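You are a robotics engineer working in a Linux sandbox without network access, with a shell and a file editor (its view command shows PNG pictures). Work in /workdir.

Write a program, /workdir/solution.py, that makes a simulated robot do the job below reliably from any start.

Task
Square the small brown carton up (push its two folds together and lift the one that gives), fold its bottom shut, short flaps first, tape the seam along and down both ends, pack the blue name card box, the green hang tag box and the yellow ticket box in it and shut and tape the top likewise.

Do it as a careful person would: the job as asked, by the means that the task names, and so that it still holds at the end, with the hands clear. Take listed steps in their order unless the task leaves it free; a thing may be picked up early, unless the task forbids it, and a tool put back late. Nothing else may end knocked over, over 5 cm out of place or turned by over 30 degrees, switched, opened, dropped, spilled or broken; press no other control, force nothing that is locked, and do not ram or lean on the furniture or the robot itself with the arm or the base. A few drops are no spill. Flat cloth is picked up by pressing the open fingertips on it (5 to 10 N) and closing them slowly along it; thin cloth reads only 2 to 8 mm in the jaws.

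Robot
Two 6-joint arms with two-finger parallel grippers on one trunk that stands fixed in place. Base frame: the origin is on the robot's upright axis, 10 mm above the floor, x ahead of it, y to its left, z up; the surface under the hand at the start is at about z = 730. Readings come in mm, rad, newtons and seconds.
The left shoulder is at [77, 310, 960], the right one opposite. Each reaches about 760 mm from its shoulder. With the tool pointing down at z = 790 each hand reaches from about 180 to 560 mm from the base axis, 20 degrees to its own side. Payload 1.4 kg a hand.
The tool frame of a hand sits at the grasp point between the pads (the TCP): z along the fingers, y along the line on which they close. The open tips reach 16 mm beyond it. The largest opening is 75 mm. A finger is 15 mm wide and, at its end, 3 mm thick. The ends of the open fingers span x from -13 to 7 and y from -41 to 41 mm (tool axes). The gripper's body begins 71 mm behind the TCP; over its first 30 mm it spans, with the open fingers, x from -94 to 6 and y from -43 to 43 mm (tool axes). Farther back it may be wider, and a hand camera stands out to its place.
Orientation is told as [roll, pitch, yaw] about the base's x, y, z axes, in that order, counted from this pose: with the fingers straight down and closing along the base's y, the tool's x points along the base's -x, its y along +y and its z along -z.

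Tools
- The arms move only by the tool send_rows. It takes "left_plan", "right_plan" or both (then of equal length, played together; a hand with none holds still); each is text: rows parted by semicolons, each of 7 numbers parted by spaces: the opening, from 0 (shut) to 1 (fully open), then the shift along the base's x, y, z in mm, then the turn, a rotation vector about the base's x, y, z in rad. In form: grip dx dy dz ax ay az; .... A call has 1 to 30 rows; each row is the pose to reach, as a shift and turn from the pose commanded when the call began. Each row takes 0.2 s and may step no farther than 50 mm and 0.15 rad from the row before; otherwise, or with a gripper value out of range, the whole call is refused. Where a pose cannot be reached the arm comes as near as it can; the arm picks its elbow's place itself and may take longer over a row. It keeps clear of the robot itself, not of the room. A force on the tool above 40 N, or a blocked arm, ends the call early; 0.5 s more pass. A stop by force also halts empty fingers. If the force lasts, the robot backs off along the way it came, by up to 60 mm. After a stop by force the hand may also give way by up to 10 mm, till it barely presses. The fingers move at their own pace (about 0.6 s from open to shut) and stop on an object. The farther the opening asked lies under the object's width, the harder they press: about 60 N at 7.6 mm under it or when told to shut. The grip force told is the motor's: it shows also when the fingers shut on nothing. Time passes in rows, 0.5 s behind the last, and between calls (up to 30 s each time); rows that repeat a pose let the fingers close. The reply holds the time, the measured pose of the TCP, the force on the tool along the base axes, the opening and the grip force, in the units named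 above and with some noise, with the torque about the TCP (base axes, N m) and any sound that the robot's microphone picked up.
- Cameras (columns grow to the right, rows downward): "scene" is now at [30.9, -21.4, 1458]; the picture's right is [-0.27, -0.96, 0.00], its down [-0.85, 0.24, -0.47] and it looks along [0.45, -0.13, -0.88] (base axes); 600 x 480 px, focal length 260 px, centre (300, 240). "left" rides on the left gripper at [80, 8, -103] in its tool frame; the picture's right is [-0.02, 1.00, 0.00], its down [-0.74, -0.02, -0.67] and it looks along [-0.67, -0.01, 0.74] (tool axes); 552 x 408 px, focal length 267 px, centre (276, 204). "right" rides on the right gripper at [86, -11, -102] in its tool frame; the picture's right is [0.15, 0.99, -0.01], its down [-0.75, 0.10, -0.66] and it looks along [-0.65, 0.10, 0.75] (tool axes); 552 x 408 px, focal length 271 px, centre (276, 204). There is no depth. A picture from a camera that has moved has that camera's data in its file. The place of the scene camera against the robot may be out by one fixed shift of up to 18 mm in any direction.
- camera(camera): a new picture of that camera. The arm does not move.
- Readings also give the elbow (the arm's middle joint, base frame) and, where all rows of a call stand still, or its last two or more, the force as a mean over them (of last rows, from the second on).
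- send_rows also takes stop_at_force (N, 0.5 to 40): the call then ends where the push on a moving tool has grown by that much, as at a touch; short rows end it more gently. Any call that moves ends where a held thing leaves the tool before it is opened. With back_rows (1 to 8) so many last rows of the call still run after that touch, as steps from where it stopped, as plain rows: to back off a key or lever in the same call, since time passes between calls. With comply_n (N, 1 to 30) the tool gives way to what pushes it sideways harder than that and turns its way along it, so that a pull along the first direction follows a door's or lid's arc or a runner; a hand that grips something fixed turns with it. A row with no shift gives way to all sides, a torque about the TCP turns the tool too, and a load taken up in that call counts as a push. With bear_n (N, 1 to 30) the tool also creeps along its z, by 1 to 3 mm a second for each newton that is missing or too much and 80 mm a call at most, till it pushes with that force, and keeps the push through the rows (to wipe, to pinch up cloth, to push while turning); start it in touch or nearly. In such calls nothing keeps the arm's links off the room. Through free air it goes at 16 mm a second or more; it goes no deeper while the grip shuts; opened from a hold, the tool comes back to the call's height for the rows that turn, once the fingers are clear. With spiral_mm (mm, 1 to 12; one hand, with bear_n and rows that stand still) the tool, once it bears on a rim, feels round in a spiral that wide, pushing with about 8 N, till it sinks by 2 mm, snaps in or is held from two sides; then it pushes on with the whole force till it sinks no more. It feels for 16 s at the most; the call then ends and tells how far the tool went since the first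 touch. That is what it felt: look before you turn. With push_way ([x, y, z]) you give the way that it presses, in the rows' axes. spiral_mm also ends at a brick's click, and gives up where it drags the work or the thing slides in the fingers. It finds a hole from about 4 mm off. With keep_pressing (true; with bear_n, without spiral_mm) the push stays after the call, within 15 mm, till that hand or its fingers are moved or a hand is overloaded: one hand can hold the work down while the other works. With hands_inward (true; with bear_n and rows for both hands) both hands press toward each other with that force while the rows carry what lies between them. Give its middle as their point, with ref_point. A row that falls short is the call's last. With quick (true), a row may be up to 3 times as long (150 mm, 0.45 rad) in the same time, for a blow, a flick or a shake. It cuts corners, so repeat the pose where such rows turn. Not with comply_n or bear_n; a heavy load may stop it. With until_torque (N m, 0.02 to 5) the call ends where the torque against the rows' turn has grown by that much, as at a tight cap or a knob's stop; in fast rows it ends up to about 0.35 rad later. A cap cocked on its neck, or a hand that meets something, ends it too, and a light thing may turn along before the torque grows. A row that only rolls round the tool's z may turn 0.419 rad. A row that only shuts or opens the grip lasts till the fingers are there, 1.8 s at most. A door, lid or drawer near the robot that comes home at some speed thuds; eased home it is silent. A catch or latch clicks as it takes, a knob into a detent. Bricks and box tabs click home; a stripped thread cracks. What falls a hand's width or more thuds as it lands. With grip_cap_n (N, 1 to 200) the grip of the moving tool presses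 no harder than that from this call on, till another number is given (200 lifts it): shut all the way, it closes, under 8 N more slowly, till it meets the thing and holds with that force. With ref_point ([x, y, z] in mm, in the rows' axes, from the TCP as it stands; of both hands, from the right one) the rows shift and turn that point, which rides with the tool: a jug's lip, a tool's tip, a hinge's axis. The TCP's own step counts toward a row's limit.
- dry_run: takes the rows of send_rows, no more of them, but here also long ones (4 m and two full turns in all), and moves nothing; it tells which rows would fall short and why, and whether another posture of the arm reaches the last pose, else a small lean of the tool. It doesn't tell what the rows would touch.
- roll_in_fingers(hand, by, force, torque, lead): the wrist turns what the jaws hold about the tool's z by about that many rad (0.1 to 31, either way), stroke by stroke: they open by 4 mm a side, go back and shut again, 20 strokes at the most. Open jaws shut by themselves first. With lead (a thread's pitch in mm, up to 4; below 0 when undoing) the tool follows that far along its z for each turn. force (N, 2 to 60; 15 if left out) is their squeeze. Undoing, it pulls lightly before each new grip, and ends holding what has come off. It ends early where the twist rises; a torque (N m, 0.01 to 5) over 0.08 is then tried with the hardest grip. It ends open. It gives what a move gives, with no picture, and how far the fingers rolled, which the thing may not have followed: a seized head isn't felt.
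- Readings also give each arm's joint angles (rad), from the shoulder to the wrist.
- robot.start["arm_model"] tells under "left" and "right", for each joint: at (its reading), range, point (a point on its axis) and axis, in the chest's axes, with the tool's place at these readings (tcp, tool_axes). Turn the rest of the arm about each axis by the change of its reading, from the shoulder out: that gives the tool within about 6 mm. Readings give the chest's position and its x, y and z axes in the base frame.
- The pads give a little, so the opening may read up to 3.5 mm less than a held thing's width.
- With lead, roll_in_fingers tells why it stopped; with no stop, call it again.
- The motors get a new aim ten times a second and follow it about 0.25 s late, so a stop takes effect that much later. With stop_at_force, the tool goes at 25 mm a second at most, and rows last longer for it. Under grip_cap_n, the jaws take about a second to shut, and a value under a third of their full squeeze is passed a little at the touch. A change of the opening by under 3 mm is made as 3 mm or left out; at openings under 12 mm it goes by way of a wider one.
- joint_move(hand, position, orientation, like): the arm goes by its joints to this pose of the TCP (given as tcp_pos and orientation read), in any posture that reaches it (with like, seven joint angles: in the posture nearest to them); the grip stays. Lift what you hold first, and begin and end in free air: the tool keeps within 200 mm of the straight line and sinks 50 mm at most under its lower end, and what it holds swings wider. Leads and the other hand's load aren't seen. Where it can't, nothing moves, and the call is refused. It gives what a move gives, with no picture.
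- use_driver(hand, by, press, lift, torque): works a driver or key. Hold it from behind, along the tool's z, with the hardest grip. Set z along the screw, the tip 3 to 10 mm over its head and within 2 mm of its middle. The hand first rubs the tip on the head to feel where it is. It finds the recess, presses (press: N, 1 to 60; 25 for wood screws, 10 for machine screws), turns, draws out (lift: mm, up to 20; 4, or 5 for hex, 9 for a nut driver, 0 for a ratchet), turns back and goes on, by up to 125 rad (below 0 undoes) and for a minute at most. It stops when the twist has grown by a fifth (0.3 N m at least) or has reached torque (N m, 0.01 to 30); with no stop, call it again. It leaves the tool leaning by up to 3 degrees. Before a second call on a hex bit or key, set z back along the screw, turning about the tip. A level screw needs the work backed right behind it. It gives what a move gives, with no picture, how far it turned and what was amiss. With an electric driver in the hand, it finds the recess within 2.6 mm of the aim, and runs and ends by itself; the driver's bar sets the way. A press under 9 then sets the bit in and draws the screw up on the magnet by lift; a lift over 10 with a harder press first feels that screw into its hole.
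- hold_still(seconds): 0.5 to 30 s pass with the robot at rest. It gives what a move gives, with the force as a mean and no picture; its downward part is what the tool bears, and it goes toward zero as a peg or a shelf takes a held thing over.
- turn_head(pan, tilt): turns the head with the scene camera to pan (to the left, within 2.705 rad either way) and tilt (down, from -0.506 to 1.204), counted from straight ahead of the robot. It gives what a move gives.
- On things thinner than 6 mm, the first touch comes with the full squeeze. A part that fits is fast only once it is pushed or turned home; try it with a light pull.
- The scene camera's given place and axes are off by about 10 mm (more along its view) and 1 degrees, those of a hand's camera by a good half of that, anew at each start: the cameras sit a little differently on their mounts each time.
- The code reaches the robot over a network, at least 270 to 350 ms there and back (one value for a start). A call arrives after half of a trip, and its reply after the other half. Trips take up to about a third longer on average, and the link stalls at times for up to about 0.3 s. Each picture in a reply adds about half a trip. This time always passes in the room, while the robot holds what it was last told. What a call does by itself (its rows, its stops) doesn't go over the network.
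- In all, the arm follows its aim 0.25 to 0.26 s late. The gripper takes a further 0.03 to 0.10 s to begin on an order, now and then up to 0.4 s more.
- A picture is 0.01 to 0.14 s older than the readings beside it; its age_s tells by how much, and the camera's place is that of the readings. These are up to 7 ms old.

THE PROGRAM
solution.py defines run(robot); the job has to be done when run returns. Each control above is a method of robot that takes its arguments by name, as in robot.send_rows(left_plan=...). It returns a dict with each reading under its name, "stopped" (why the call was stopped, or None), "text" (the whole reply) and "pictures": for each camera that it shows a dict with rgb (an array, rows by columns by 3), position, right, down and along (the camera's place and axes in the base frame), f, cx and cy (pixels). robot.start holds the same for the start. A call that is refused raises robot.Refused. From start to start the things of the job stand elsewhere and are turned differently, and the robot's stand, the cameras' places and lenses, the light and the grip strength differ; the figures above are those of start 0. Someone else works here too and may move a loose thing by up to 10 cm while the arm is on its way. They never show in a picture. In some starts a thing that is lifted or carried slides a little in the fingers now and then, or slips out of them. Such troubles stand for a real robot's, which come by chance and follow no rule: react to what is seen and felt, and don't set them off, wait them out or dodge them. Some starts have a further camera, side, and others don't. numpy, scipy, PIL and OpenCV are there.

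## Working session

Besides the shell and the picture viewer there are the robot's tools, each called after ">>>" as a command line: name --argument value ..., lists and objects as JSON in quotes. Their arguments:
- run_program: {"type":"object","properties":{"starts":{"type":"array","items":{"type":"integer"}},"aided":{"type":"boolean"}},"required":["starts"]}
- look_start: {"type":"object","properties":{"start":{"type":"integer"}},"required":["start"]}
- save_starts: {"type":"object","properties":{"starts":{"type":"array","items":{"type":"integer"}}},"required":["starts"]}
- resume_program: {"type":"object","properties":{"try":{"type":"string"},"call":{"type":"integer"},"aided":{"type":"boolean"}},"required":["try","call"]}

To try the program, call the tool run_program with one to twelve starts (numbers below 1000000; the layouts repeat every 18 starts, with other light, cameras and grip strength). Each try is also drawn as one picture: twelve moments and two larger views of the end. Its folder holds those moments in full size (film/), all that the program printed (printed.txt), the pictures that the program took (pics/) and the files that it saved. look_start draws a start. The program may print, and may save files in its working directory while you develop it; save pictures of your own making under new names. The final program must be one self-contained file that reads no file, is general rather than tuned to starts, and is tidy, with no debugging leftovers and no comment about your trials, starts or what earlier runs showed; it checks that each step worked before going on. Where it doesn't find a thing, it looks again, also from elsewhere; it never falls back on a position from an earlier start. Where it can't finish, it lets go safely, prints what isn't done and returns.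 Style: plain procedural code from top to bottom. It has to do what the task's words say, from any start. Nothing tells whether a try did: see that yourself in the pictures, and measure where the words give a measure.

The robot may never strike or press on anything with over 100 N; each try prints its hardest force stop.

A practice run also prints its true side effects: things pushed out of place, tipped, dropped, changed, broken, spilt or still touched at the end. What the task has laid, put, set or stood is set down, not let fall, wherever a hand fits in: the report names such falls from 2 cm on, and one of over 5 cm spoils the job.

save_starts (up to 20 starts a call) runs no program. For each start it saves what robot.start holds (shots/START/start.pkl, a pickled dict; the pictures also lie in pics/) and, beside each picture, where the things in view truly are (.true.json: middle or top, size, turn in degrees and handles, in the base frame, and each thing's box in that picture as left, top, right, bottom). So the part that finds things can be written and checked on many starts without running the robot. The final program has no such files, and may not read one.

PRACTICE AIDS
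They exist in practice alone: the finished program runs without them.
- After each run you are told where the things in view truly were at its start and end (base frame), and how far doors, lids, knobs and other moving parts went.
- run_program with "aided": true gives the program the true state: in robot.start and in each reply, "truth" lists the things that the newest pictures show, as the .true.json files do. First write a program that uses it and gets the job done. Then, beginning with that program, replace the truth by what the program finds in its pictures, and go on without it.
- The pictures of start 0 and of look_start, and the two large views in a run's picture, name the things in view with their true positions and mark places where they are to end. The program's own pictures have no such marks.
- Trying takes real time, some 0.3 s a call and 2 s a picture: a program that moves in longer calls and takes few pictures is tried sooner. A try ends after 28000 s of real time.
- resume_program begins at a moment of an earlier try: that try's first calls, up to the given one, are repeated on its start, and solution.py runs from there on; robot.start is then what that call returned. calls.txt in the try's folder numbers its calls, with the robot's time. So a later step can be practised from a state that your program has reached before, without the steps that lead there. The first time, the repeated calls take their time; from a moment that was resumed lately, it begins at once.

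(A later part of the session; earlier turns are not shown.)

>>> run_program --starts '[95,99,101,103,104,105,106,102,90,96,97,107]' --aided true

```text
start 95: the program ran to its end; ended at 1892 s after 711 calls; force stops 0; side effects: none; picture: runs/100_start95/film.png
truly, at the start (base frame, mm): small brown carton middle [422.0, -135.0, 738.0], turned -49.0 degrees; blue name card box middle [534.0, 209.0, 753.0], turned 8.0 degrees; small brown carton inside top [392.0, -161.0, 810.0], turned -49.0 degrees; green hang tag box middle [350.0, 74.0, 753.0], turned -4.0 degrees; yellow ticket box middle [378.0, 202.0, 753.0], turned 178.0 degrees; small brown carton left bottom flap middle [337.0, -155.0, 744.0], turned to 0.0 degrees (shut 90.0, open 0.0); small brown carton front bottom flap middle [360.0, -188.0, 738.0], turned to 0.0 degrees (shut 90.0, open 0.0); small brown carton left wall middle [396.0, -105.0, 744.0], turned to 2.0 degrees (shut 90.0, open 0.0); small brown carton left top flap middle [454.0, -54.0, 744.0], turned to 0.0 degrees (shut 90.0, open 0.0); small brown carton back bottom flap middle [451.0, -294.0, 747.0], turned to 0.0 degrees (shut 90.0, open 0.0); small brown carton front top flap middle [483.0, -82.0, 738.0], turned to 0.0 degrees (shut 90.0, open 0.0); small brown carton back wall middle [513.0, -241.0, 747.0], turned to 178.0 degrees (shut 90.0, open 0.0); small brown carton back top flap middle [575.0, -188.0, 747.0], turned to 0.0 degrees (shut 90.0, open 0.0); red tape gun middle [467.0, -510.0, 765.0], turned -39.0 degrees
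truly, at the end (base frame, mm): small brown carton middle [435.0, 110.0, 784.0], turned -5.0 degrees; yellow ticket box middle [430.0, 27.0, 793.0], turned -95.0 degrees; small brown carton left top flap middle [355.0, 47.0, 826.0], turned to 88.4 degrees (shut 90.0, open 0.0); small brown carton left wall middle [320.0, 49.0, 784.0], turned to 87.7 degrees (shut 90.0, open 0.0); small brown carton front top flap middle [433.0, 84.0, 853.0], turned to 47.6 degrees (shut 90.0, open 0.0); small brown carton back top flap middle [430.0, -6.0, 853.0], turned to 49.0 degrees (shut 90.0, open 0.0); small brown carton back wall middle [427.0, -33.0, 784.0], turned to 92.3 degrees (shut 90.0, open 0.0); small brown carton right top flap middle [507.0, 30.0, 826.0], turned to 89.2 degrees (shut 90.0, open 0.0); small brown carton right wall middle [543.0, 28.0, 784.0], turned to 87.7 degrees (shut 90.0, open 0.0)
truly, parts that move: small brown carton left bottom flap turns from 90 (shut) to 0 (open) degrees: 0 at the start, 0 to 159.9 on the way, 89.7 at the end; small brown carton front bottom flap turns from 90 (shut) to 0 (open) degrees: 0 at the start, -4.6 to 90.3 on the way, 90 at the end; small brown carton left wall turns from 90 (shut) to 0 (open) degrees: 2 at the start, 2 to 135 on the way, 87.7 at the end; small brown carton left top flap turns from 90 (shut) to 0 (open) degrees: 0 at the start, -2.3 to 155.6 on the way, 88.4 at the end; small brown carton back bottom flap turns from 90 (shut) to 0 (open) degrees: 0 at the start, -4.8 to 90.4 on the way, 90 at the end; small brown carton front top flap turns from 90 (shut) to 0 (open) degrees: 0 at the start, -2.2 to 90.3 on the way, 47.6 at the end; small brown carton back wall turns from 90 (shut) to 0 (open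) degrees: 178 at the start, 45 to 178 on the way, 92.3 at the end; small brown carton back top flap turns from 90 (shut) to 0 (open) degrees: 0 at the start, -1.4 to 90.3 on the way, 49 at the end

start 99: the program ran to its end; ended at 1906 s after 740 calls; force stops 0; side effects: none; picture: runs/100_start99/film.png
truly, at the start (base frame, mm): blue name card box middle [612.0, -72.0, 754.0], turned -65.0 degrees; small brown carton inside top [341.0, -234.0, 809.0], turned -93.0 degrees; green hang tag box middle [375.0, -29.0, 754.0], turned -94.0 degrees; yellow ticket box middle [490.0, -11.0, 754.0], turned -97.0 degrees; small brown carton front bottom flap middle [300.0, -232.0, 737.0], turned to 0.0 degrees (shut 90.0, open 0.0); small brown carton left bottom flap middle [306.0, -192.0, 744.0], turned to 0.0 degrees (shut 90.0, open 0.0); small brown carton left wall middle [383.0, -196.0, 744.0], turned to 2.0 degrees (shut 90.0, open 0.0); small brown carton back bottom flap middle [292.0, -371.0, 746.0], turned to 0.0 degrees (shut 90.0, open 0.0); small brown carton back wall middle [373.0, -376.0, 746.0], turned to 178.0 degrees (shut 90.0, open 0.0); small brown carton left top flap middle [460.0, -200.0, 744.0], turned to 0.0 degrees (shut 90.0, open 0.0); small brown carton front top flap middle [462.0, -240.0, 737.0], turned to 0.0 degrees (shut 90.0, open 0.0); small brown carton back top flap middle [454.0, -380.0, 746.0], turned to 0.0 degrees (shut 90.0, open 0.0); pink sample pad middle [483.0, 763.0, 751.0], turned -96.0 degrees; purple sample pad middle [564.0, 754.0, 751.0], turned -96.0 degrees; pad rest middle [605.0, 750.0, 742.0], turned -96.0 degrees
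truly, at the end (base frame, mm): small brown carton middle [446.0, 113.0, 783.0], turned -7.0 degrees
truly, parts that move: small brown carton front bottom flap turns from 90 (shut) to 0 (open) degrees: 0 at the start, -3.8 to 90.3 on the way, 90 at the end; small brown carton left bottom flap turns from 90 (shut) to 0 (open) degrees: 0 at the start, 0 to 160.8 on the way, 89.8 at the end; small brown carton left wall turns from 90 (shut) to 0 (open) degrees: 2 at the start, 2 to 135 on the way, 89.3 at the end; small brown carton back bottom flap turns from 90 (shut) to 0 (open) degrees: 0 at the start, -2.2 to 90.4 on the way, 90 at the end; small brown carton back wall turns from 90 (shut) to 0 (open) degrees: 178 at the start, 45 to 178 on the way, 90.7 at the end; small brown carton left top flap turns from 90 (shut) to 0 (open) degrees: 0 at the start, -2.1 to 156.2 on the way, 90.3 at the end; small brown carton front top flap turns from 90 (shut) to 0 (open) degrees: 0 at the start, -1.6 to 90.3 on the way, 90.3 at the end; small brown carton back top flap turns from 90 (shut) to 0 (open) degrees: 0 at the start, -1.6 to 90.4 on the way, 90.4 at the end

start 101: the program ran to its end; ended at 1745 s after 669 calls; force stops 0; side effects: none; picture: runs/100_start101/film.png
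truly, at the start (base frame, mm): small brown carton middle [416.0, -164.0, 744.0], turned -85.0 degrees; blue name card box middle [357.0, 25.0, 761.0], turned -24.0 degrees; small brown carton inside top [376.0, -168.0, 816.0], turned -85.0 degrees; green hang tag box middle [495.0, 44.0, 761.0], turned 36.0 degrees; yellow ticket box middle [656.0, 61.0, 761.0], turned -112.0 degrees; small brown carton front bottom flap middle [335.0, -171.0, 744.0], turned to 0.0 degrees (shut 90.0, open 0.0); small brown carton left bottom flap middle [335.0, -131.0, 751.0], turned to 0.0 degrees (shut 90.0, open 0.0); small brown carton left wall middle [412.0, -124.0, 751.0], turned to 2.0 degrees (shut 90.0, open 0.0); small brown carton back bottom flap middle [347.0, -311.0, 753.0], turned to 0.0 degrees (shut 90.0, open 0.0); small brown carton back wall middle [428.0, -303.0, 753.0], turned to 178.0 degrees (shut 90.0, open 0.0); small brown carton left top flap middle [489.0, -117.0, 751.0], turned to 0.0 degrees (shut 90.0, open 0.0); small brown carton front top flap middle [497.0, -157.0, 744.0], turned to 0.0 degrees (shut 90.0, open 0.0); small brown carton back top flap middle [509.0, -296.0, 753.0], turned to 0.0 degrees (shut 90.0, open 0.0); red tape gun middle [457.0, -535.0, 772.0], turned -6.0 degrees
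truly, at the end (base frame, mm): small brown carton middle [448.0, 114.0, 790.0], turned -5.0 degrees; red tape gun middle [452.0, -536.0, 772.0], turned -7.0 degrees
truly, parts that move: small brown carton front bottom flap turns from 90 (shut) to 0 (open) degrees: 0 at the start, -3.2 to 90.3 on the way, 90 at the end; small brown carton left bottom flap turns from 90 (shut) to 0 (open) degrees: 0 at the start, 0 to 160 on the way, 89.7 at the end; small brown carton left wall turns from 90 (shut) to 0 (open) degrees: 2 at the start, 2 to 135 on the way, 87.2 at the end; small brown carton back bottom flap turns from 90 (shut) to 0 (open) degrees: 0 at the start, -3.3 to 90.4 on the way, 90 at the end; small brown carton back wall turns from 90 (shut) to 0 (open) degrees: 178 at the start, 45 to 178 on the way, 92.8 at the end; small brown carton left top flap turns from 90 (shut) to 0 (open) degrees: 0 at the start, -1.8 to 155.1 on the way, 90 at the end; small brown carton front top flap turns from 90 (shut) to 0 (open) degrees: 0 at the start, -0.2 to 90.4 on the way, 90.4 at the end; small brown carton back top flap turns from 90 (shut) to 0 (open) degrees: 0 at the start, -2 to 90.3 on the way, 90.3 at the end

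start 103: the program ran to its end; ended at 2098 s after 860 calls; force stops 0; side effects: none; picture: runs/100_start103/film.png
truly, at the start (base frame, mm): small brown carton middle [268.0, -211.0, 742.0], turned -65.0 degrees; blue name card box middle [500.0, -56.0, 756.0], turned -17.0 degrees; small brown carton inside top [232.0, -228.0, 814.0], turned -65.0 degrees; green hang tag box middle [214.0, 105.0, 756.0], turned -149.0 degrees; yellow ticket box middle [347.0, 18.0, 756.0], turned -123.0 degrees; small brown carton back top flap middle [401.0, -303.0, 751.0], turned to 0.0 degrees (shut 90.0, open 0.0); small brown carton back wall middle [328.0, -338.0, 751.0], turned to 178.0 degrees (shut 90.0, open 0.0); small brown carton front top flap middle [342.0, -177.0, 742.0], turned to 0.0 degrees (shut 90.0, open 0.0); small brown carton left top flap middle [321.0, -142.0, 749.0], turned to 0.0 degrees (shut 90.0, open 0.0); small brown carton back bottom flap middle [254.0, -372.0, 751.0], turned to 0.0 degrees (shut 90.0, open 0.0); small brown carton left wall middle [251.0, -175.0, 749.0], turned to 2.0 degrees (shut 90.0, open 0.0); small brown carton front bottom flap middle [194.0, -246.0, 742.0], turned to 0.0 degrees (shut 90.0, open 0.0); small brown carton left bottom flap middle [181.0, -208.0, 749.0], turned to 0.0 degrees (shut 90.0, open 0.0); leaflet middle [696.0, -351.0, 873.0], turned -93.0 degrees; red tape gun middle [385.0, -640.0, 770.0], turned 32.0 degrees
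truly, at the end (base frame, mm): yellow ticket box middle [450.0, 24.0, 795.0], turned 84.0 degrees; red tape gun middle [388.0, -637.0, 770.0], turned 31.0 degrees
truly, parts that move: small brown carton back top flap turns from 90 (shut) to 0 (open) degrees: 0 at the start, -1.9 to 90.3 on the way, 47.7 at the end; small brown carton back wall turns from 90 (shut) to 0 (open) degrees: 178 at the start, 45 to 178 on the way, 91.6 at the end; small brown carton front top flap turns from 90 (shut) to 0 (open) degrees: 0 at the start, -0.4 to 90 on the way, 47.3 at the end; small brown carton left top flap turns from 90 (shut) to 0 (open) degrees: 0 at the start, -1.9 to 154.7 on the way, 87.8 at the end; small brown carton back bottom flap turns from 90 (shut) to 0 (open) degrees: 0 at the start, -2 to 90.4 on the way, 90 at the end; small brown carton left wall turns from 90 (shut) to 0 (open) degrees: 2 at the start, 2 to 135 on the way, 88.4 at the end; small brown carton front bottom flap turns from 90 (shut) to 0 (open) degrees: 0 at the start, -3.6 to 90.3 on the way, 90 at the end; small brown carton left bottom flap turns from 90 (shut) to 0 (open) degrees: 0 at the start, 0 to 138.2 on the way, 89.7 at the end

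start 104: the program ran to its end; ended at 1639 s after 644 calls; force stops 0; side effects: none; picture: runs/100_start104/film.png
truly, at the start (base frame, mm): blue name card box middle [530.0, -48.0, 767.0], turned 75.0 degrees; small brown carton inside top [496.0, -238.0, 822.0], turned -115.0 degrees; green hang tag box middle [654.0, 31.0, 767.0], turned -136.0 degrees; yellow ticket box middle [401.0, 11.0, 767.0], turned 100.0 degrees; small brown carton back bottom flap middle [399.0, -347.0, 759.0], turned to 0.0 degrees (shut 90.0, open 0.0); small brown carton front bottom flap middle [458.0, -220.0, 750.0], turned to 0.0 degrees (shut 90.0, open 0.0); small brown carton left bottom flap middle [478.0, -185.0, 756.0], turned to 0.0 degrees (shut 90.0, open 0.0); small brown carton back wall middle [473.0, -381.0, 759.0], turned to 178.0 degrees (shut 90.0, open 0.0); small brown carton left wall middle [548.0, -218.0, 756.0], turned to 2.0 degrees (shut 90.0, open 0.0); small brown carton back top flap middle [547.0, -415.0, 759.0], turned to 0.0 degrees (shut 90.0, open 0.0); small brown carton front top flap middle [605.0, -288.0, 750.0], turned to 0.0 degrees (shut 90.0, open 0.0); small brown carton left top flap middle [619.0, -250.0, 756.0], turned to 0.0 degrees (shut 90.0, open 0.0)
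truly, at the end (base frame, mm): yellow ticket box middle [444.0, 17.0, 810.0], turned -93.0 degrees
truly, parts that move: small brown carton back bottom flap turns from 90 (shut) to 0 (open) degrees: 0 at the start, -1.5 to 90.4 on the way, 90 at the end; small brown carton front bottom flap turns from 90 (shut) to 0 (open) degrees: 0 at the start, -1.7 to 90.4 on the way, 90 at the end; small brown carton left bottom flap turns from 90 (shut) to 0 (open) degrees: 0 at the start, 0 to 157.4 on the way, 89.7 at the end; small brown carton back wall turns from 90 (shut) to 0 (open) degrees: 178 at the start, 45 to 178 on the way, 91.8 at the end; small brown carton left wall turns from 90 (shut) to 0 (open) degrees: 2 at the start, 2 to 135 on the way, 88.2 at the end; small brown carton back top flap turns from 90 (shut) to 0 (open) degrees: 0 at the start, -1.7 to 90.4 on the way, 49.6 at the end; small brown carton front top flap turns from 90 (shut) to 0 (open) degrees: 0 at the start, -2.4 to 90.4 on the way, 52.5 at the end; small brown carton left top flap turns from 90 (shut) to 0 (open) degrees: 0 at the start, -1.7 to 129.4 on the way, 88.2 at the end

start 105: the program ran to its end; ended at 1697 s after 665 calls; force stops 0; side effects: none; picture: runs/100_start105/film.png
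truly, at the start (base frame, mm): small brown carton middle [428.0, -238.0, 743.0], turned -18.0 degrees; blue name card box middle [346.0, 56.0, 758.0], turned 31.0 degrees; small brown carton inside top [416.0, -276.0, 815.0], turned -18.0 degrees; green hang tag box middle [474.0, -10.0, 758.0], turned -110.0 degrees; yellow ticket box middle [631.0, -115.0, 758.0], turned 129.0 degrees; small brown carton left bottom flap middle [367.0, -300.0, 749.0], turned to 0.0 degrees (shut 90.0, open 0.0); small brown carton left wall middle [390.0, -226.0, 749.0], turned to 2.0 degrees (shut 90.0, open 0.0); small brown carton front bottom flap middle [404.0, -316.0, 743.0], turned to 0.0 degrees (shut 90.0, open 0.0); small brown carton left top flap middle [413.0, -152.0, 749.0], turned to 0.0 degrees (shut 90.0, open 0.0); small brown carton front top flap middle [453.0, -160.0, 743.0], turned to 0.0 degrees (shut 90.0, open 0.0); small brown carton back bottom flap middle [537.0, -358.0, 752.0], turned to 0.0 degrees (shut 90.0, open 0.0); small brown carton back wall middle [562.0, -280.0, 752.0], turned to 178.0 degrees (shut 90.0, open 0.0); small brown carton back top flap middle [586.0, -203.0, 752.0], turned to 0.0 degrees (shut 90.0, open 0.0); small brown carton right top flap middle [623.0, -218.0, 745.0], turned to -0.0 degrees (shut 90.0, open 0.0); red tape gun middle [438.0, -609.0, 770.0], turned -27.0 degrees
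truly, at the end (base frame, mm): small brown carton middle [452.0, 113.0, 789.0], turned -6.0 degrees; red tape gun middle [440.0, -612.0, 770.0], turned -28.0 degrees
truly, parts that move: small brown carton left bottom flap turns from 90 (shut) to 0 (open) degrees: 0 at the start, 0 to 159.3 on the way, 89.8 at the end; small brown carton left wall turns from 90 (shut) to 0 (open) degrees: 2 at the start, 2 to 135 on the way, 87.2 at the end; small brown carton front bottom flap turns from 90 (shut) to 0 (open) degrees: 0 at the start, -4.7 to 90.3 on the way, 90 at the end; small brown carton left top flap turns from 90 (shut) to 0 (open) degrees: 0 at the start, -2 to 153.3 on the way, 90 at the end; small brown carton front top flap turns from 90 (shut) to 0 (open) degrees: 0 at the start, -2 to 90.4 on the way, 90.4 at the end; small brown carton back bottom flap turns from 90 (shut) to 0 (open) degrees: 0 at the start, -4.1 to 90.4 on the way, 90 at the end; small brown carton back wall turns from 90 (shut) to 0 (open) degrees: 178 at the start, 45 to 178 on the way, 92.8 at the end; small brown carton back top flap turns from 90 (shut) to 0 (open) degrees: 0 at the start, -2.3 to 90.3 on the way, 90.3 at the end

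start 106: the program ran to its end; ended at 2016 s after 866 calls; force stops 0; side effects: none; picture: runs/100_start106/film.png
truly, at the start (base frame, mm): small brown carton middle [424.0, -162.0, 750.0], turned -85.0 degrees; blue name card box middle [404.0, 37.0, 764.0], turned -4.0 degrees; small brown carton inside top [385.0, -165.0, 821.0], turned -85.0 degrees; green hang tag box middle [636.0, 88.0, 764.0], turned 57.0 degrees; yellow ticket box middle [509.0, 126.0, 764.0], turned 92.0 degrees; small brown carton left bottom flap middle [344.0, -129.0, 756.0], turned to 0.0 degrees (shut 90.0, open 0.0); small brown carton front bottom flap middle [343.0, -169.0, 750.0], turned to 0.0 degrees (shut 90.0, open 0.0); small brown carton back bottom flap middle [356.0, -308.0, 758.0], turned to 0.0 degrees (shut 90.0, open 0.0); small brown carton left wall middle [421.0, -122.0, 756.0], turned to 2.0 degrees (shut 90.0, open 0.0); small brown carton back wall middle [437.0, -301.0, 758.0], turned to 178.0 degrees (shut 90.0, open 0.0); small brown carton left top flap middle [498.0, -115.0, 756.0], turned to 0.0 degrees (shut 90.0, open 0.0); small brown carton front top flap middle [505.0, -155.0, 750.0], turned to 0.0 degrees (shut 90.0, open 0.0); small brown carton back top flap middle [518.0, -294.0, 758.0], turned to 0.0 degrees (shut 90.0, open 0.0)
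truly, at the end (base frame, mm): small brown carton middle [445.0, 106.0, 795.0], turned -6.0 degrees
truly, parts that move: small brown carton left bottom flap turns from 90 (shut) to 0 (open) degrees: 0 at the start, 0 to 159.5 on the way, 89.7 at the end; small brown carton front bottom flap turns from 90 (shut) to 0 (open) degrees: 0 at the start, -4.6 to 90.4 on the way, 90 at the end; small brown carton back bottom flap turns from 90 (shut) to 0 (open) degrees: 0 at the start, -4.4 to 90.4 on the way, 90 at the end; small brown carton left wall turns from 90 (shut) to 0 (open) degrees: 2 at the start, 2 to 135 on the way, 87.6 at the end; small brown carton back wall turns from 90 (shut) to 0 (open) degrees: 178 at the start, 45 to 178 on the way, 92.4 at the end; small brown carton left top flap turns from 90 (shut) to 0 (open) degrees: 0 at the start, -2.1 to 155.1 on the way, 90.2 at the end; small brown carton front top flap turns from 90 (shut) to 0 (open) degrees: 0 at the start, -1.6 to 90.4 on the way, 90.4 at the end; small brown carton back top flap turns from 90 (shut) to 0 (open) degrees: 0 at the start, -2 to 90.4 on the way, 90.3 at the end

start 102: the program ran to its end; ended at 1612 s after 636 calls; force stops 0; side effects: none; picture: runs/100_start102/film.png
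truly, at the start (base frame, mm): blue name card box middle [439.0, -74.0, 749.0], turned 99.0 degrees; small brown carton inside top [398.0, -257.0, 806.0], turned -97.0 degrees; green hang tag box middle [573.0, 32.0, 749.0], turned -12.0 degrees; yellow ticket box middle [445.0, 60.0, 749.0], turned 146.0 degrees; small brown carton back bottom flap middle [339.0, -391.0, 743.0], turned to 0.0 degrees (shut 90.0, open 0.0); small brown carton back wall middle [419.0, -401.0, 743.0], turned to 178.0 degrees (shut 90.0, open 0.0); small brown carton front bottom flap middle [356.0, -252.0, 734.0], turned to 0.0 degrees (shut 90.0, open 0.0); small brown carton left bottom flap middle [365.0, -213.0, 740.0], turned to 0.0 degrees (shut 90.0, open 0.0); small brown carton left wall middle [442.0, -223.0, 740.0], turned to 2.0 degrees (shut 90.0, open 0.0); small brown carton back top flap middle [500.0, -411.0, 743.0], turned to 0.0 degrees (shut 90.0, open 0.0); small brown carton front top flap middle [517.0, -273.0, 734.0], turned to 0.0 degrees (shut 90.0, open 0.0); small brown carton left top flap middle [519.0, -232.0, 740.0], turned to 0.0 degrees (shut 90.0, open 0.0); red tape gun middle [365.0, -610.0, 761.0], turned 34.0 degrees; leaflet middle [703.0, -302.0, 865.0], turned -92.0 degrees
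truly, at the end (base frame, mm): small brown carton middle [433.0, 118.0, 780.0], turned -5.0 degrees; red tape gun middle [376.0, -612.0, 761.0], turned 36.0 degrees
truly, parts that move: small brown carton back bottom flap turns from 90 (shut) to 0 (open) degrees: 0 at the start, -2.8 to 90.4 on the way, 90.2 at the end; small brown carton back wall turns from 90 (shut) to 0 (open) degrees: 178 at the start, 45 to 178 on the way, 92.6 at the end; small brown carton front bottom flap turns from 90 (shut) to 0 (open) degrees: 0 at the start, -3 to 90.3 on the way, 90 at the end; small brown carton left bottom flap turns from 90 (shut) to 0 (open) degrees: 0 at the start, 0 to 159.3 on the way, 89.7 at the end; small brown carton left wall turns from 90 (shut) to 0 (open) degrees: 2 at the start, 2 to 135 on the way, 87.4 at the end; small brown carton back top flap turns from 90 (shut) to 0 (open) degrees: 0 at the start, -2.2 to 90.4 on the way, 90.3 at the end; small brown carton front top flap turns from 90 (shut) to 0 (open) degrees: 0 at the start, -1.3 to 90.4 on the way, 90.4 at the end; small brown carton left top flap turns from 90 (shut) to 0 (open) degrees: 0 at the start, -1.9 to 154.9 on the way, 90.1 at the end

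start 90: the program ran to its end; ended at 1950 s after 768 calls; force stops 0; side effects: none; picture: runs/100_start90/film.png
truly, at the start (base frame, mm): blue name card box middle [371.0, 41.0, 749.0], turned -133.0 degrees; small brown carton inside top [364.0, -168.0, 804.0], turned -114.0 degrees; green hang tag box middle [456.0, 264.0, 749.0], turned -3.0 degrees; yellow ticket box middle [503.0, 59.0, 749.0], turned 29.0 degrees; small brown carton front bottom flap middle [326.0, -151.0, 732.0], turned to 0.0 degrees (shut 90.0, open 0.0); small brown carton left bottom flap middle [345.0, -116.0, 738.0], turned to 0.0 degrees (shut 90.0, open 0.0); small brown carton back bottom flap middle [270.0, -280.0, 741.0], turned to 0.0 degrees (shut 90.0, open 0.0); small brown carton left wall middle [416.0, -147.0, 738.0], turned to 2.0 degrees (shut 90.0, open 0.0); small brown carton back wall middle [345.0, -312.0, 741.0], turned to 178.0 degrees (shut 90.0, open 0.0); small brown carton left top flap middle [487.0, -178.0, 738.0], turned to 0.0 degrees (shut 90.0, open 0.0); small brown carton front top flap middle [475.0, -216.0, 732.0], turned to 0.0 degrees (shut 90.0, open 0.0); small brown carton back top flap middle [419.0, -345.0, 741.0], turned to 0.0 degrees (shut 90.0, open 0.0)
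truly, at the end (base frame, mm): yellow ticket box middle [431.0, 49.0, 792.0], turned 82.0 degrees; red tape gun middle [509.0, -560.0, 759.0], turned 32.0 degrees
truly, parts that move: small brown carton front bottom flap turns from 90 (shut) to 0 (open) degrees: 0 at the start, -4.7 to 90.3 on the way, 90 at the end; small brown carton left bottom flap turns from 90 (shut) to 0 (open) degrees: 0 at the start, 0 to 160.7 on the way, 89.7 at the end; small brown carton back bottom flap turns from 90 (shut) to 0 (open) degrees: 0 at the start, -4.7 to 90.3 on the way, 90.2 at the end; small brown carton left wall turns from 90 (shut) to 0 (open) degrees: 2 at the start, 2 to 135 on the way, 87.7 at the end; small brown carton back wall turns from 90 (shut) to 0 (open) degrees: 178 at the start, 45 to 178 on the way, 92.3 at the end; small brown carton left top flap turns from 90 (shut) to 0 (open) degrees: 0 at the start, -1.8 to 155.8 on the way, 88.4 at the end; small brown carton front top flap turns from 90 (shut) to 0 (open) degrees: 0 at the start, -1.9 to 89.2 on the way, 47.1 at the end; small brown carton back top flap turns from 90 (shut) to 0 (open) degrees: 0 at the start, -1.6 to 90.3 on the way, 47.9 at the end

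start 96: the program ran to its end; ended at 1608 s after 668 calls; force stops 0; side effects: none; picture: runs/100_start96/film.png
truly, at the start (base frame, mm): small brown carton middle [353.0, -149.0, 744.0], turned -83.0 degrees; blue name card box middle [452.0, 46.0, 760.0], turned -81.0 degrees; small brown carton inside top [314.0, -153.0, 816.0], turned -83.0 degrees; green hang tag box middle [290.0, 114.0, 760.0], turned 148.0 degrees; yellow ticket box middle [610.0, 116.0, 760.0], turned 1.0 degrees; small brown carton left bottom flap middle [271.0, -118.0, 750.0], turned to 0.0 degrees (shut 90.0, open 0.0); small brown carton left wall middle [348.0, -109.0, 750.0], turned to 2.0 degrees (shut 90.0, open 0.0); small brown carton front bottom flap middle [272.0, -159.0, 744.0], turned to 0.0 degrees (shut 90.0, open 0.0); small brown carton left top flap middle [425.0, -99.0, 750.0], turned to 0.0 degrees (shut 90.0, open 0.0); small brown carton front top flap middle [434.0, -138.0, 744.0], turned to 0.0 degrees (shut 90.0, open 0.0); small brown carton back wall middle [371.0, -287.0, 753.0], turned to 178.0 degrees (shut 90.0, open 0.0); small brown carton back bottom flap middle [290.0, -298.0, 753.0], turned to 0.0 degrees (shut 90.0, open 0.0); small brown carton back top flap middle [451.0, -277.0, 753.0], turned to 0.0 degrees (shut 90.0, open 0.0); leaflet middle [712.0, -190.0, 875.0], turned -84.0 degrees
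truly, at the end (base frame, mm): small brown carton middle [441.0, 175.0, 790.0], turned -9.0 degrees; red tape gun middle [344.0, -600.0, 771.0], turned 71.0 degrees; small brown carton left top flap middle [354.0, 117.0, 831.0], turned to 90.9 degrees (shut 90.0, open 0.0); small brown carton front top flap middle [435.0, 140.0, 835.0], turned to 90.2 degrees (shut 90.0, open 0.0); small brown carton left wall middle [319.0, 122.0, 790.0], turned to 89.4 degrees (shut 90.0, open 0.0)
truly, parts that move: small brown carton left bottom flap turns from 90 (shut) to 0 (open) degrees: 0 at the start, 0 to 159.4 on the way, 89.7 at the end; small brown carton left wall turns from 90 (shut) to 0 (open) degrees: 2 at the start, 2 to 135 on the way, 89.4 at the end; small brown carton front bottom flap turns from 90 (shut) to 0 (open) degrees: 0 at the start, -4.1 to 90.4 on the way, 90 at the end; small brown carton left top flap turns from 90 (shut) to 0 (open) degrees: 0 at the start, -2.1 to 156 on the way, 90.9 at the end; small brown carton front top flap turns from 90 (shut) to 0 (open) degrees: 0 at the start, -1.7 to 90.3 on the way, 90.2 at the end; small brown carton back wall turns from 90 (shut) to 0 (open) degrees: 178 at the start, 45 to 178 on the way, 90.6 at the end; small brown carton back bottom flap turns from 90 (shut) to 0 (open) degrees: 0 at the start, -3.7 to 90.4 on the way, 90 at the end; small brown carton back top flap turns from 90 (shut) to 0 (open) degrees: 0 at the start, -1.3 to 90.4 on the way, 90.4 at the end

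start 97: the program ran to its end; ended at 2297 s after 1023 calls; force stops 0; side effects: none; picture: runs/100_start97/film.png
truly, at the start (base frame, mm): small brown carton middle [532.0, -206.0, 751.0], turned -102.0 degrees; blue name card box middle [475.0, 6.0, 766.0], turned 175.0 degrees; small brown carton inside top [493.0, -198.0, 823.0], turned -102.0 degrees; green hang tag box middle [491.0, 162.0, 766.0], turned -11.0 degrees; yellow ticket box middle [642.0, 138.0, 766.0], turned -136.0 degrees; small brown carton front bottom flap middle [452.0, -189.0, 751.0], turned to 0.0 degrees (shut 90.0, open 0.0); small brown carton left bottom flap middle [464.0, -151.0, 758.0], turned to 0.0 degrees (shut 90.0, open 0.0); small brown carton back bottom flap middle [424.0, -327.0, 760.0], turned to 0.0 degrees (shut 90.0, open 0.0); small brown carton left wall middle [540.0, -166.0, 758.0], turned to 2.0 degrees (shut 90.0, open 0.0); small brown carton back wall middle [504.0, -343.0, 760.0], turned to 178.0 degrees (shut 90.0, open 0.0); small brown carton left top flap middle [616.0, -182.0, 758.0], turned to 0.0 degrees (shut 90.0, open 0.0); small brown carton front top flap middle [612.0, -222.0, 751.0], turned to 0.0 degrees (shut 90.0, open 0.0); small brown carton back top flap middle [584.0, -359.0, 760.0], turned to 0.0 degrees (shut 90.0, open 0.0)
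truly, at the end (base frame, mm): red tape gun middle [679.0, -234.0, 779.0], turned 98.0 degrees; leaflet middle [859.0, -263.0, 882.0], turned -94.0 degrees; small brown carton back wall middle [435.0, -26.0, 797.0], turned to 92.8 degrees (shut 90.0, open 0.0); small brown carton back top flap middle [437.0, 10.0, 842.0], turned to 90.3 degrees (shut 90.0, open 0.0); small brown carton front top flap middle [434.0, 82.0, 842.0], turned to 90.3 degrees (shut 90.0, open 0.0); small brown carton left top flap middle [359.0, 52.0, 839.0], turned to 90.0 degrees (shut 90.0, open 0.0)
truly, parts that move: small brown carton front bottom flap turns from 90 (shut) to 0 (open) degrees: 0 at the start, -11.6 to 90.3 on the way, 90 at the end; small brown carton left bottom flap turns from 90 (shut) to 0 (open) degrees: 0 at the start, 0 to 158.9 on the way, 89.7 at the end; small brown carton back bottom flap turns from 90 (shut) to 0 (open) degrees: 0 at the start, -15.1 to 90.3 on the way, 90 at the end; small brown carton left wall turns from 90 (shut) to 0 (open) degrees: 2 at the start, 2 to 135 on the way, 87.2 at the end; small brown carton back wall turns from 90 (shut) to 0 (open) degrees: 178 at the start, 45 to 178 on the way, 92.8 at the end; small brown carton left top flap turns from 90 (shut) to 0 (open) degrees: 0 at the start, -2 to 154.7 on the way, 90 at the end; small brown carton front top flap turns from 90 (shut) to 0 (open) degrees: 0 at the start, -2.7 to 90.4 on the way, 90.3 at the end; small brown carton back top flap turns from 90 (shut) to 0 (open) degrees: 0 at the start, -1.8 to 90.4 on the way, 90.3 at the end

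start 107: the program ran to its end; ended at 521 s after 222 calls; force stops 0; side effects: none; picture: runs/100_start107/film.png
truly, at the start (base frame, mm): small brown carton middle [407.0, -169.0, 738.0], turned -98.0 degrees; blue name card box middle [386.0, 140.0, 753.0], turned 155.0 degrees; small brown carton inside top [368.0, -164.0, 810.0], turned -98.0 degrees; green hang tag box middle [501.0, 28.0, 753.0], turned -119.0 degrees; yellow ticket box middle [602.0, 83.0, 753.0], turned 127.0 degrees; small brown carton left bottom flap middle [336.0, -118.0, 744.0], turned to 0.0 degrees (shut 90.0, open 0.0); small brown carton front bottom flap middle [326.0, -157.0, 738.0], turned to 0.0 degrees (shut 90.0, open 0.0); small brown carton left wall middle [413.0, -130.0, 744.0], turned to 2.0 degrees (shut 90.0, open 0.0); small brown carton back bottom flap middle [306.0, -296.0, 747.0], turned to 0.0 degrees (shut 90.0, open 0.0); small brown carton back wall middle [386.0, -308.0, 747.0], turned to 178.0 degrees (shut 90.0, open 0.0); small brown carton left top flap middle [489.0, -141.0, 744.0], turned to 0.0 degrees (shut 90.0, open 0.0); small brown carton front top flap middle [487.0, -181.0, 738.0], turned to 0.0 degrees (shut 90.0, open 0.0); small brown carton back top flap middle [467.0, -320.0, 747.0], turned to 0.0 degrees (shut 90.0, open 0.0)
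truly, at the end (base frame, mm): small brown carton middle [261.0, -415.0, 853.0], turned -127.0 degrees; blue name card box middle [414.0, 254.0, 753.0], turned 174.0 degrees; small brown carton inside top [318.0, -458.0, 892.0], turned -127.0 degrees; green hang tag box middle [511.0, 347.0, 753.0], turned 7.0 degrees; yellow ticket box middle [577.0, 239.0, 753.0], turned 174.0 degrees; small brown carton front bottom flap middle [260.0, -415.0, 934.0], turned to -1.0 degrees (shut 90.0, open 0.0); small brown carton right bottom flap middle [246.0, -553.0, 930.0], turned to -0.6 degrees (shut 90.0, open 0.0); small brown carton back bottom flap middle [368.0, -511.0, 934.0], turned to -0.3 degrees (shut 90.0, open 0.0); small brown carton left bottom flap middle [386.0, -369.0, 929.0], turned to -10.9 degrees (shut 90.0, open 0.0); small brown carton right wall middle [247.0, -553.0, 853.0], turned to 84.8 degrees (shut 90.0, open 0.0); small brown carton back wall middle [368.0, -511.0, 853.0], turned to 95.2 degrees (shut 90.0, open 0.0); small brown carton left wall middle [382.0, -374.0, 853.0], turned to 84.8 degrees (shut 90.0, open 0.0); small brown carton front top flap middle [261.0, -416.0, 771.0], turned to 1.3 degrees (shut 90.0, open 0.0); small brown carton right top flap middle [247.0, -552.0, 775.0], turned to 0.0 degrees (shut 90.0, open 0.0); small brown carton back top flap middle [367.0, -511.0, 771.0], turned to 1.3 degrees (shut 90.0, open 0.0); small brown carton left top flap middle [382.0, -374.0, 775.0], turned to -0.0 degrees (shut 90.0, open 0.0)
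truly, parts that move: small brown carton left bottom flap turns from 90 (shut) to 0 (open) degrees: 0 at the start, -10.9 to 4.2 on the way, -10.9 at the end; small brown carton front bottom flap turns from 90 (shut) to 0 (open) degrees: 0 at the start, -2.3 to 0 on the way, -1 at the end; small brown carton left wall turns from 90 (shut) to 0 (open) degrees: 2 at the start, 2 to 135 on the way, 84.8 at the end; small brown carton back bottom flap turns from 90 (shut) to 0 (open) degrees: 0 at the start, -0.6 to 8.3 on the way, -0.3 at the end; small brown carton back wall turns from 90 (shut) to 0 (open) degrees: 178 at the start, 45 to 178 on the way, 95.2 at the end; small brown carton left top flap turns from 90 (shut) to 0 (open) degrees: 0 at the start, 0 to 0 on the way, -0 at the end; small brown carton front top flap turns from 90 (shut) to 0 (open) degrees: 0 at the start, -2.8 to 2.3 on the way, 1.3 at the end; small brown carton back top flap turns from 90 (shut) to 0 (open) degrees: 0 at the start, 0 to 3.8 on the way, 1.3 at the end
```

```bash
cd /workdir; for d in runs/100_start*; do echo "== $d $(grep STEP $d/out.txt|tail -1)"; grep -E "TROUBLE|FAILED|DONE" $d/out.txt|cut -c1-190|head -8; done
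```

```text
== runs/100_start101 STEP 15 putting the tape gun back call 655 t 1704.8 cpu 70
DONE call 669 t 1744.8
== runs/100_start102 STEP 15 putting the tape gun back call 633 t 1600.0 cpu 62
DONE call 636 t 1611.4
== runs/100_start103 STEP 13 folding the long top flaps call 534 t 1292.1 cpu 55
TROUBLE 623 Failed('the long flaps do not fold') crease_long_flaps:1921<carry_out:2391 
TROUBLE 696 Failed('the long flaps do not fold') crease_long_flaps:1921<carry_out:2391 
TROUBLE 775 Failed('the long flaps do not fold') crease_long_flaps:1921<carry_out:2391 
TROUBLE 856 Failed('the long flaps do not fold') crease_long_flaps:1921<carry_out:2391 
FAILED 857 Failed('folding the long top flaps') steps:2485<main:2576<run:2495
== runs/100_start104 STEP 14 taping the top call 573 t 1486.1 cpu 58
TROUBLE 602 Failed('the tape gun has slipped out of the hand') roll:2098<tape_far_end:2183<tape_seam:2216<shut_and_tape:2246<carry_out:2391 
TROUBLE 618 Failed('the right arm does not reach where it has to') travel:454<swing_gun:2025<shift_gun:2035<take_gun:2046<shut_and_tape:2244<carry_out:2391 
TROUBLE 626 Failed('the right arm does not reach where it has to') travel:454<swing_gun:2025<shift_gun:2035<take_gun:2046<shut_and_tape:2244<carry_out:2391 
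TROUBLE 640 Failed('the right arm does not reach where it has to') travel:454<swing_gun:2025<shift_gun:2035<take_gun:2046<shut_and_tape:2244<carry_out:2391 
FAILED 641 Failed('taping the top') steps:2485<main:2576<run:2495
== runs/100_start105 STEP 15 putting the tape gun back call 650 t 1655.5 cpu 62
DONE call 665 t 1696.3
== runs/100_start106 STEP 15 putting the tape gun back call 850 t 1978.3 cpu 77
TROUBLE 731 Failed('the tape does not stick on the seam') tape_top:2198<tape_seam:2220<shut_and_tape:2246<carry_out:2391 79,7S f-33,10 -34,8 81,6 f-33,10R -35,9 82,5S f-33,10R -34,9
DONE call 866 t 2016.2
== runs/100_start107 STEP 5 folding the short bottom flaps call 145 t 376.9 cpu 31
TROUBLE 182 Failed('the carton is not found') locate_carton:1289<fold_short_flaps:1846<carry_out:2391 
TROUBLE 194 Failed('the carton is not found') locate_carton:1289<look_afresh:2377<carry_out:2390 
TROUBLE 206 Failed('the carton is not found') locate_carton:1289<look_afresh:2377<carry_out:2390 
TROUBLE 218 Failed('the carton is not found') locate_carton:1289<look_afresh:2377<carry_out:2390 
FAILED 219 Failed('folding the short bottom flaps') steps:2485<main:2576<run:2495
== runs/100_start90 STEP 13 folding the long top flaps call 462 t 1178.2 cpu 50
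TROUBLE 550 Failed('the long flaps do not fold') crease_long_flaps:1921<carry_out:2391 
TROUBLE 621 Failed('the long flaps do not fold') crease_long_flaps:1921<carry_out:2391 
TROUBLE 692 Failed('the long flaps do not fold') crease_long_flaps:1921<carry_out:2391 
TROUBLE 764 Failed('the long flaps do not fold') crease_long_flaps:1921<carry_out:2391 
FAILED 765 Failed('folding the long top flaps') steps:2485<main:2576<run:2495
== runs/100_start95 STEP 14 taping the top call 574 t 1424.4 cpu 59
TROUBLE 602 Failed('the tape gun is not found') search:1240<look_round:1247<look_over:1254<take_gun:2043<shut_and_tape:2244<carry_out:2391 
TROUBLE 637 Failed('the tape gun is not found') search:1240<look_round:1247<look_over:1254<take_gun:2043<shut_and_tape:2244<carry_out:2391 
TROUBLE 672 Failed('the tape gun is not found') search:1240<look_round:1247<look_over:1254<take_gun:2043<shut_and_tape:2244<carry_out:2391 
TROUBLE 707 Failed('the tape gun is not found') search:1240<look_round:1247<look_over:1254<take_gun:2043<shut_and_tape:2244<carry_out:2391 
FAILED 708 Failed('taping the top') steps:2485<main:2576<run:2495
== runs/100_start96 STEP 15 putting the tape gun back call 650 t 1554.3 cpu 61
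DONE call 668 t 1607.7
== runs/100_start97 STEP 14 taping the top call 767 t 1835.4 cpu 75
TROUBLE 210 Failed('the left arm does not reach where it has to') travel:454<come_astride:1785<spread_long_flaps:1816<fold_short_flaps:1849<carry_out:2391 
TROUBLE 933 Failed('the tape does not stick on the seam') tape_top:2198<tape_seam:2217<shut_and_tape:2246<carry_out:2391 -41,23 f-84,23 -84,21 -39,22 f-82,23 -85,21 -45,21 f-83,23 -87,21
TROUBLE 991 Failed('the tape gun has slipped out of the hand') roll:2098<tape_far_end:2183<tape_seam:2216<shut_and_tape:2246<carry_out:2391 
TROUBLE 1010 Failed('the right arm is held up on its way') travel:465<swing_gun:2025<shift_gun:2035<take_gun:2046<shut_and_tape:2244<carry_out:2391 
TROUBLE 1019 Failed('the right arm does not reach where it has to') travel:454<swing_gun:2025<shift_gun:2035<take_gun:2046<shut_and_tape:2244<carry_out:2391 
FAILED 1020 Failed('taping the top') steps:2485<main:2576<run:2495
== runs/100_start99 STEP 15 putting the tape gun back call 719 t 1853.4 cpu 73
DONE call 740 t 1906.3
```

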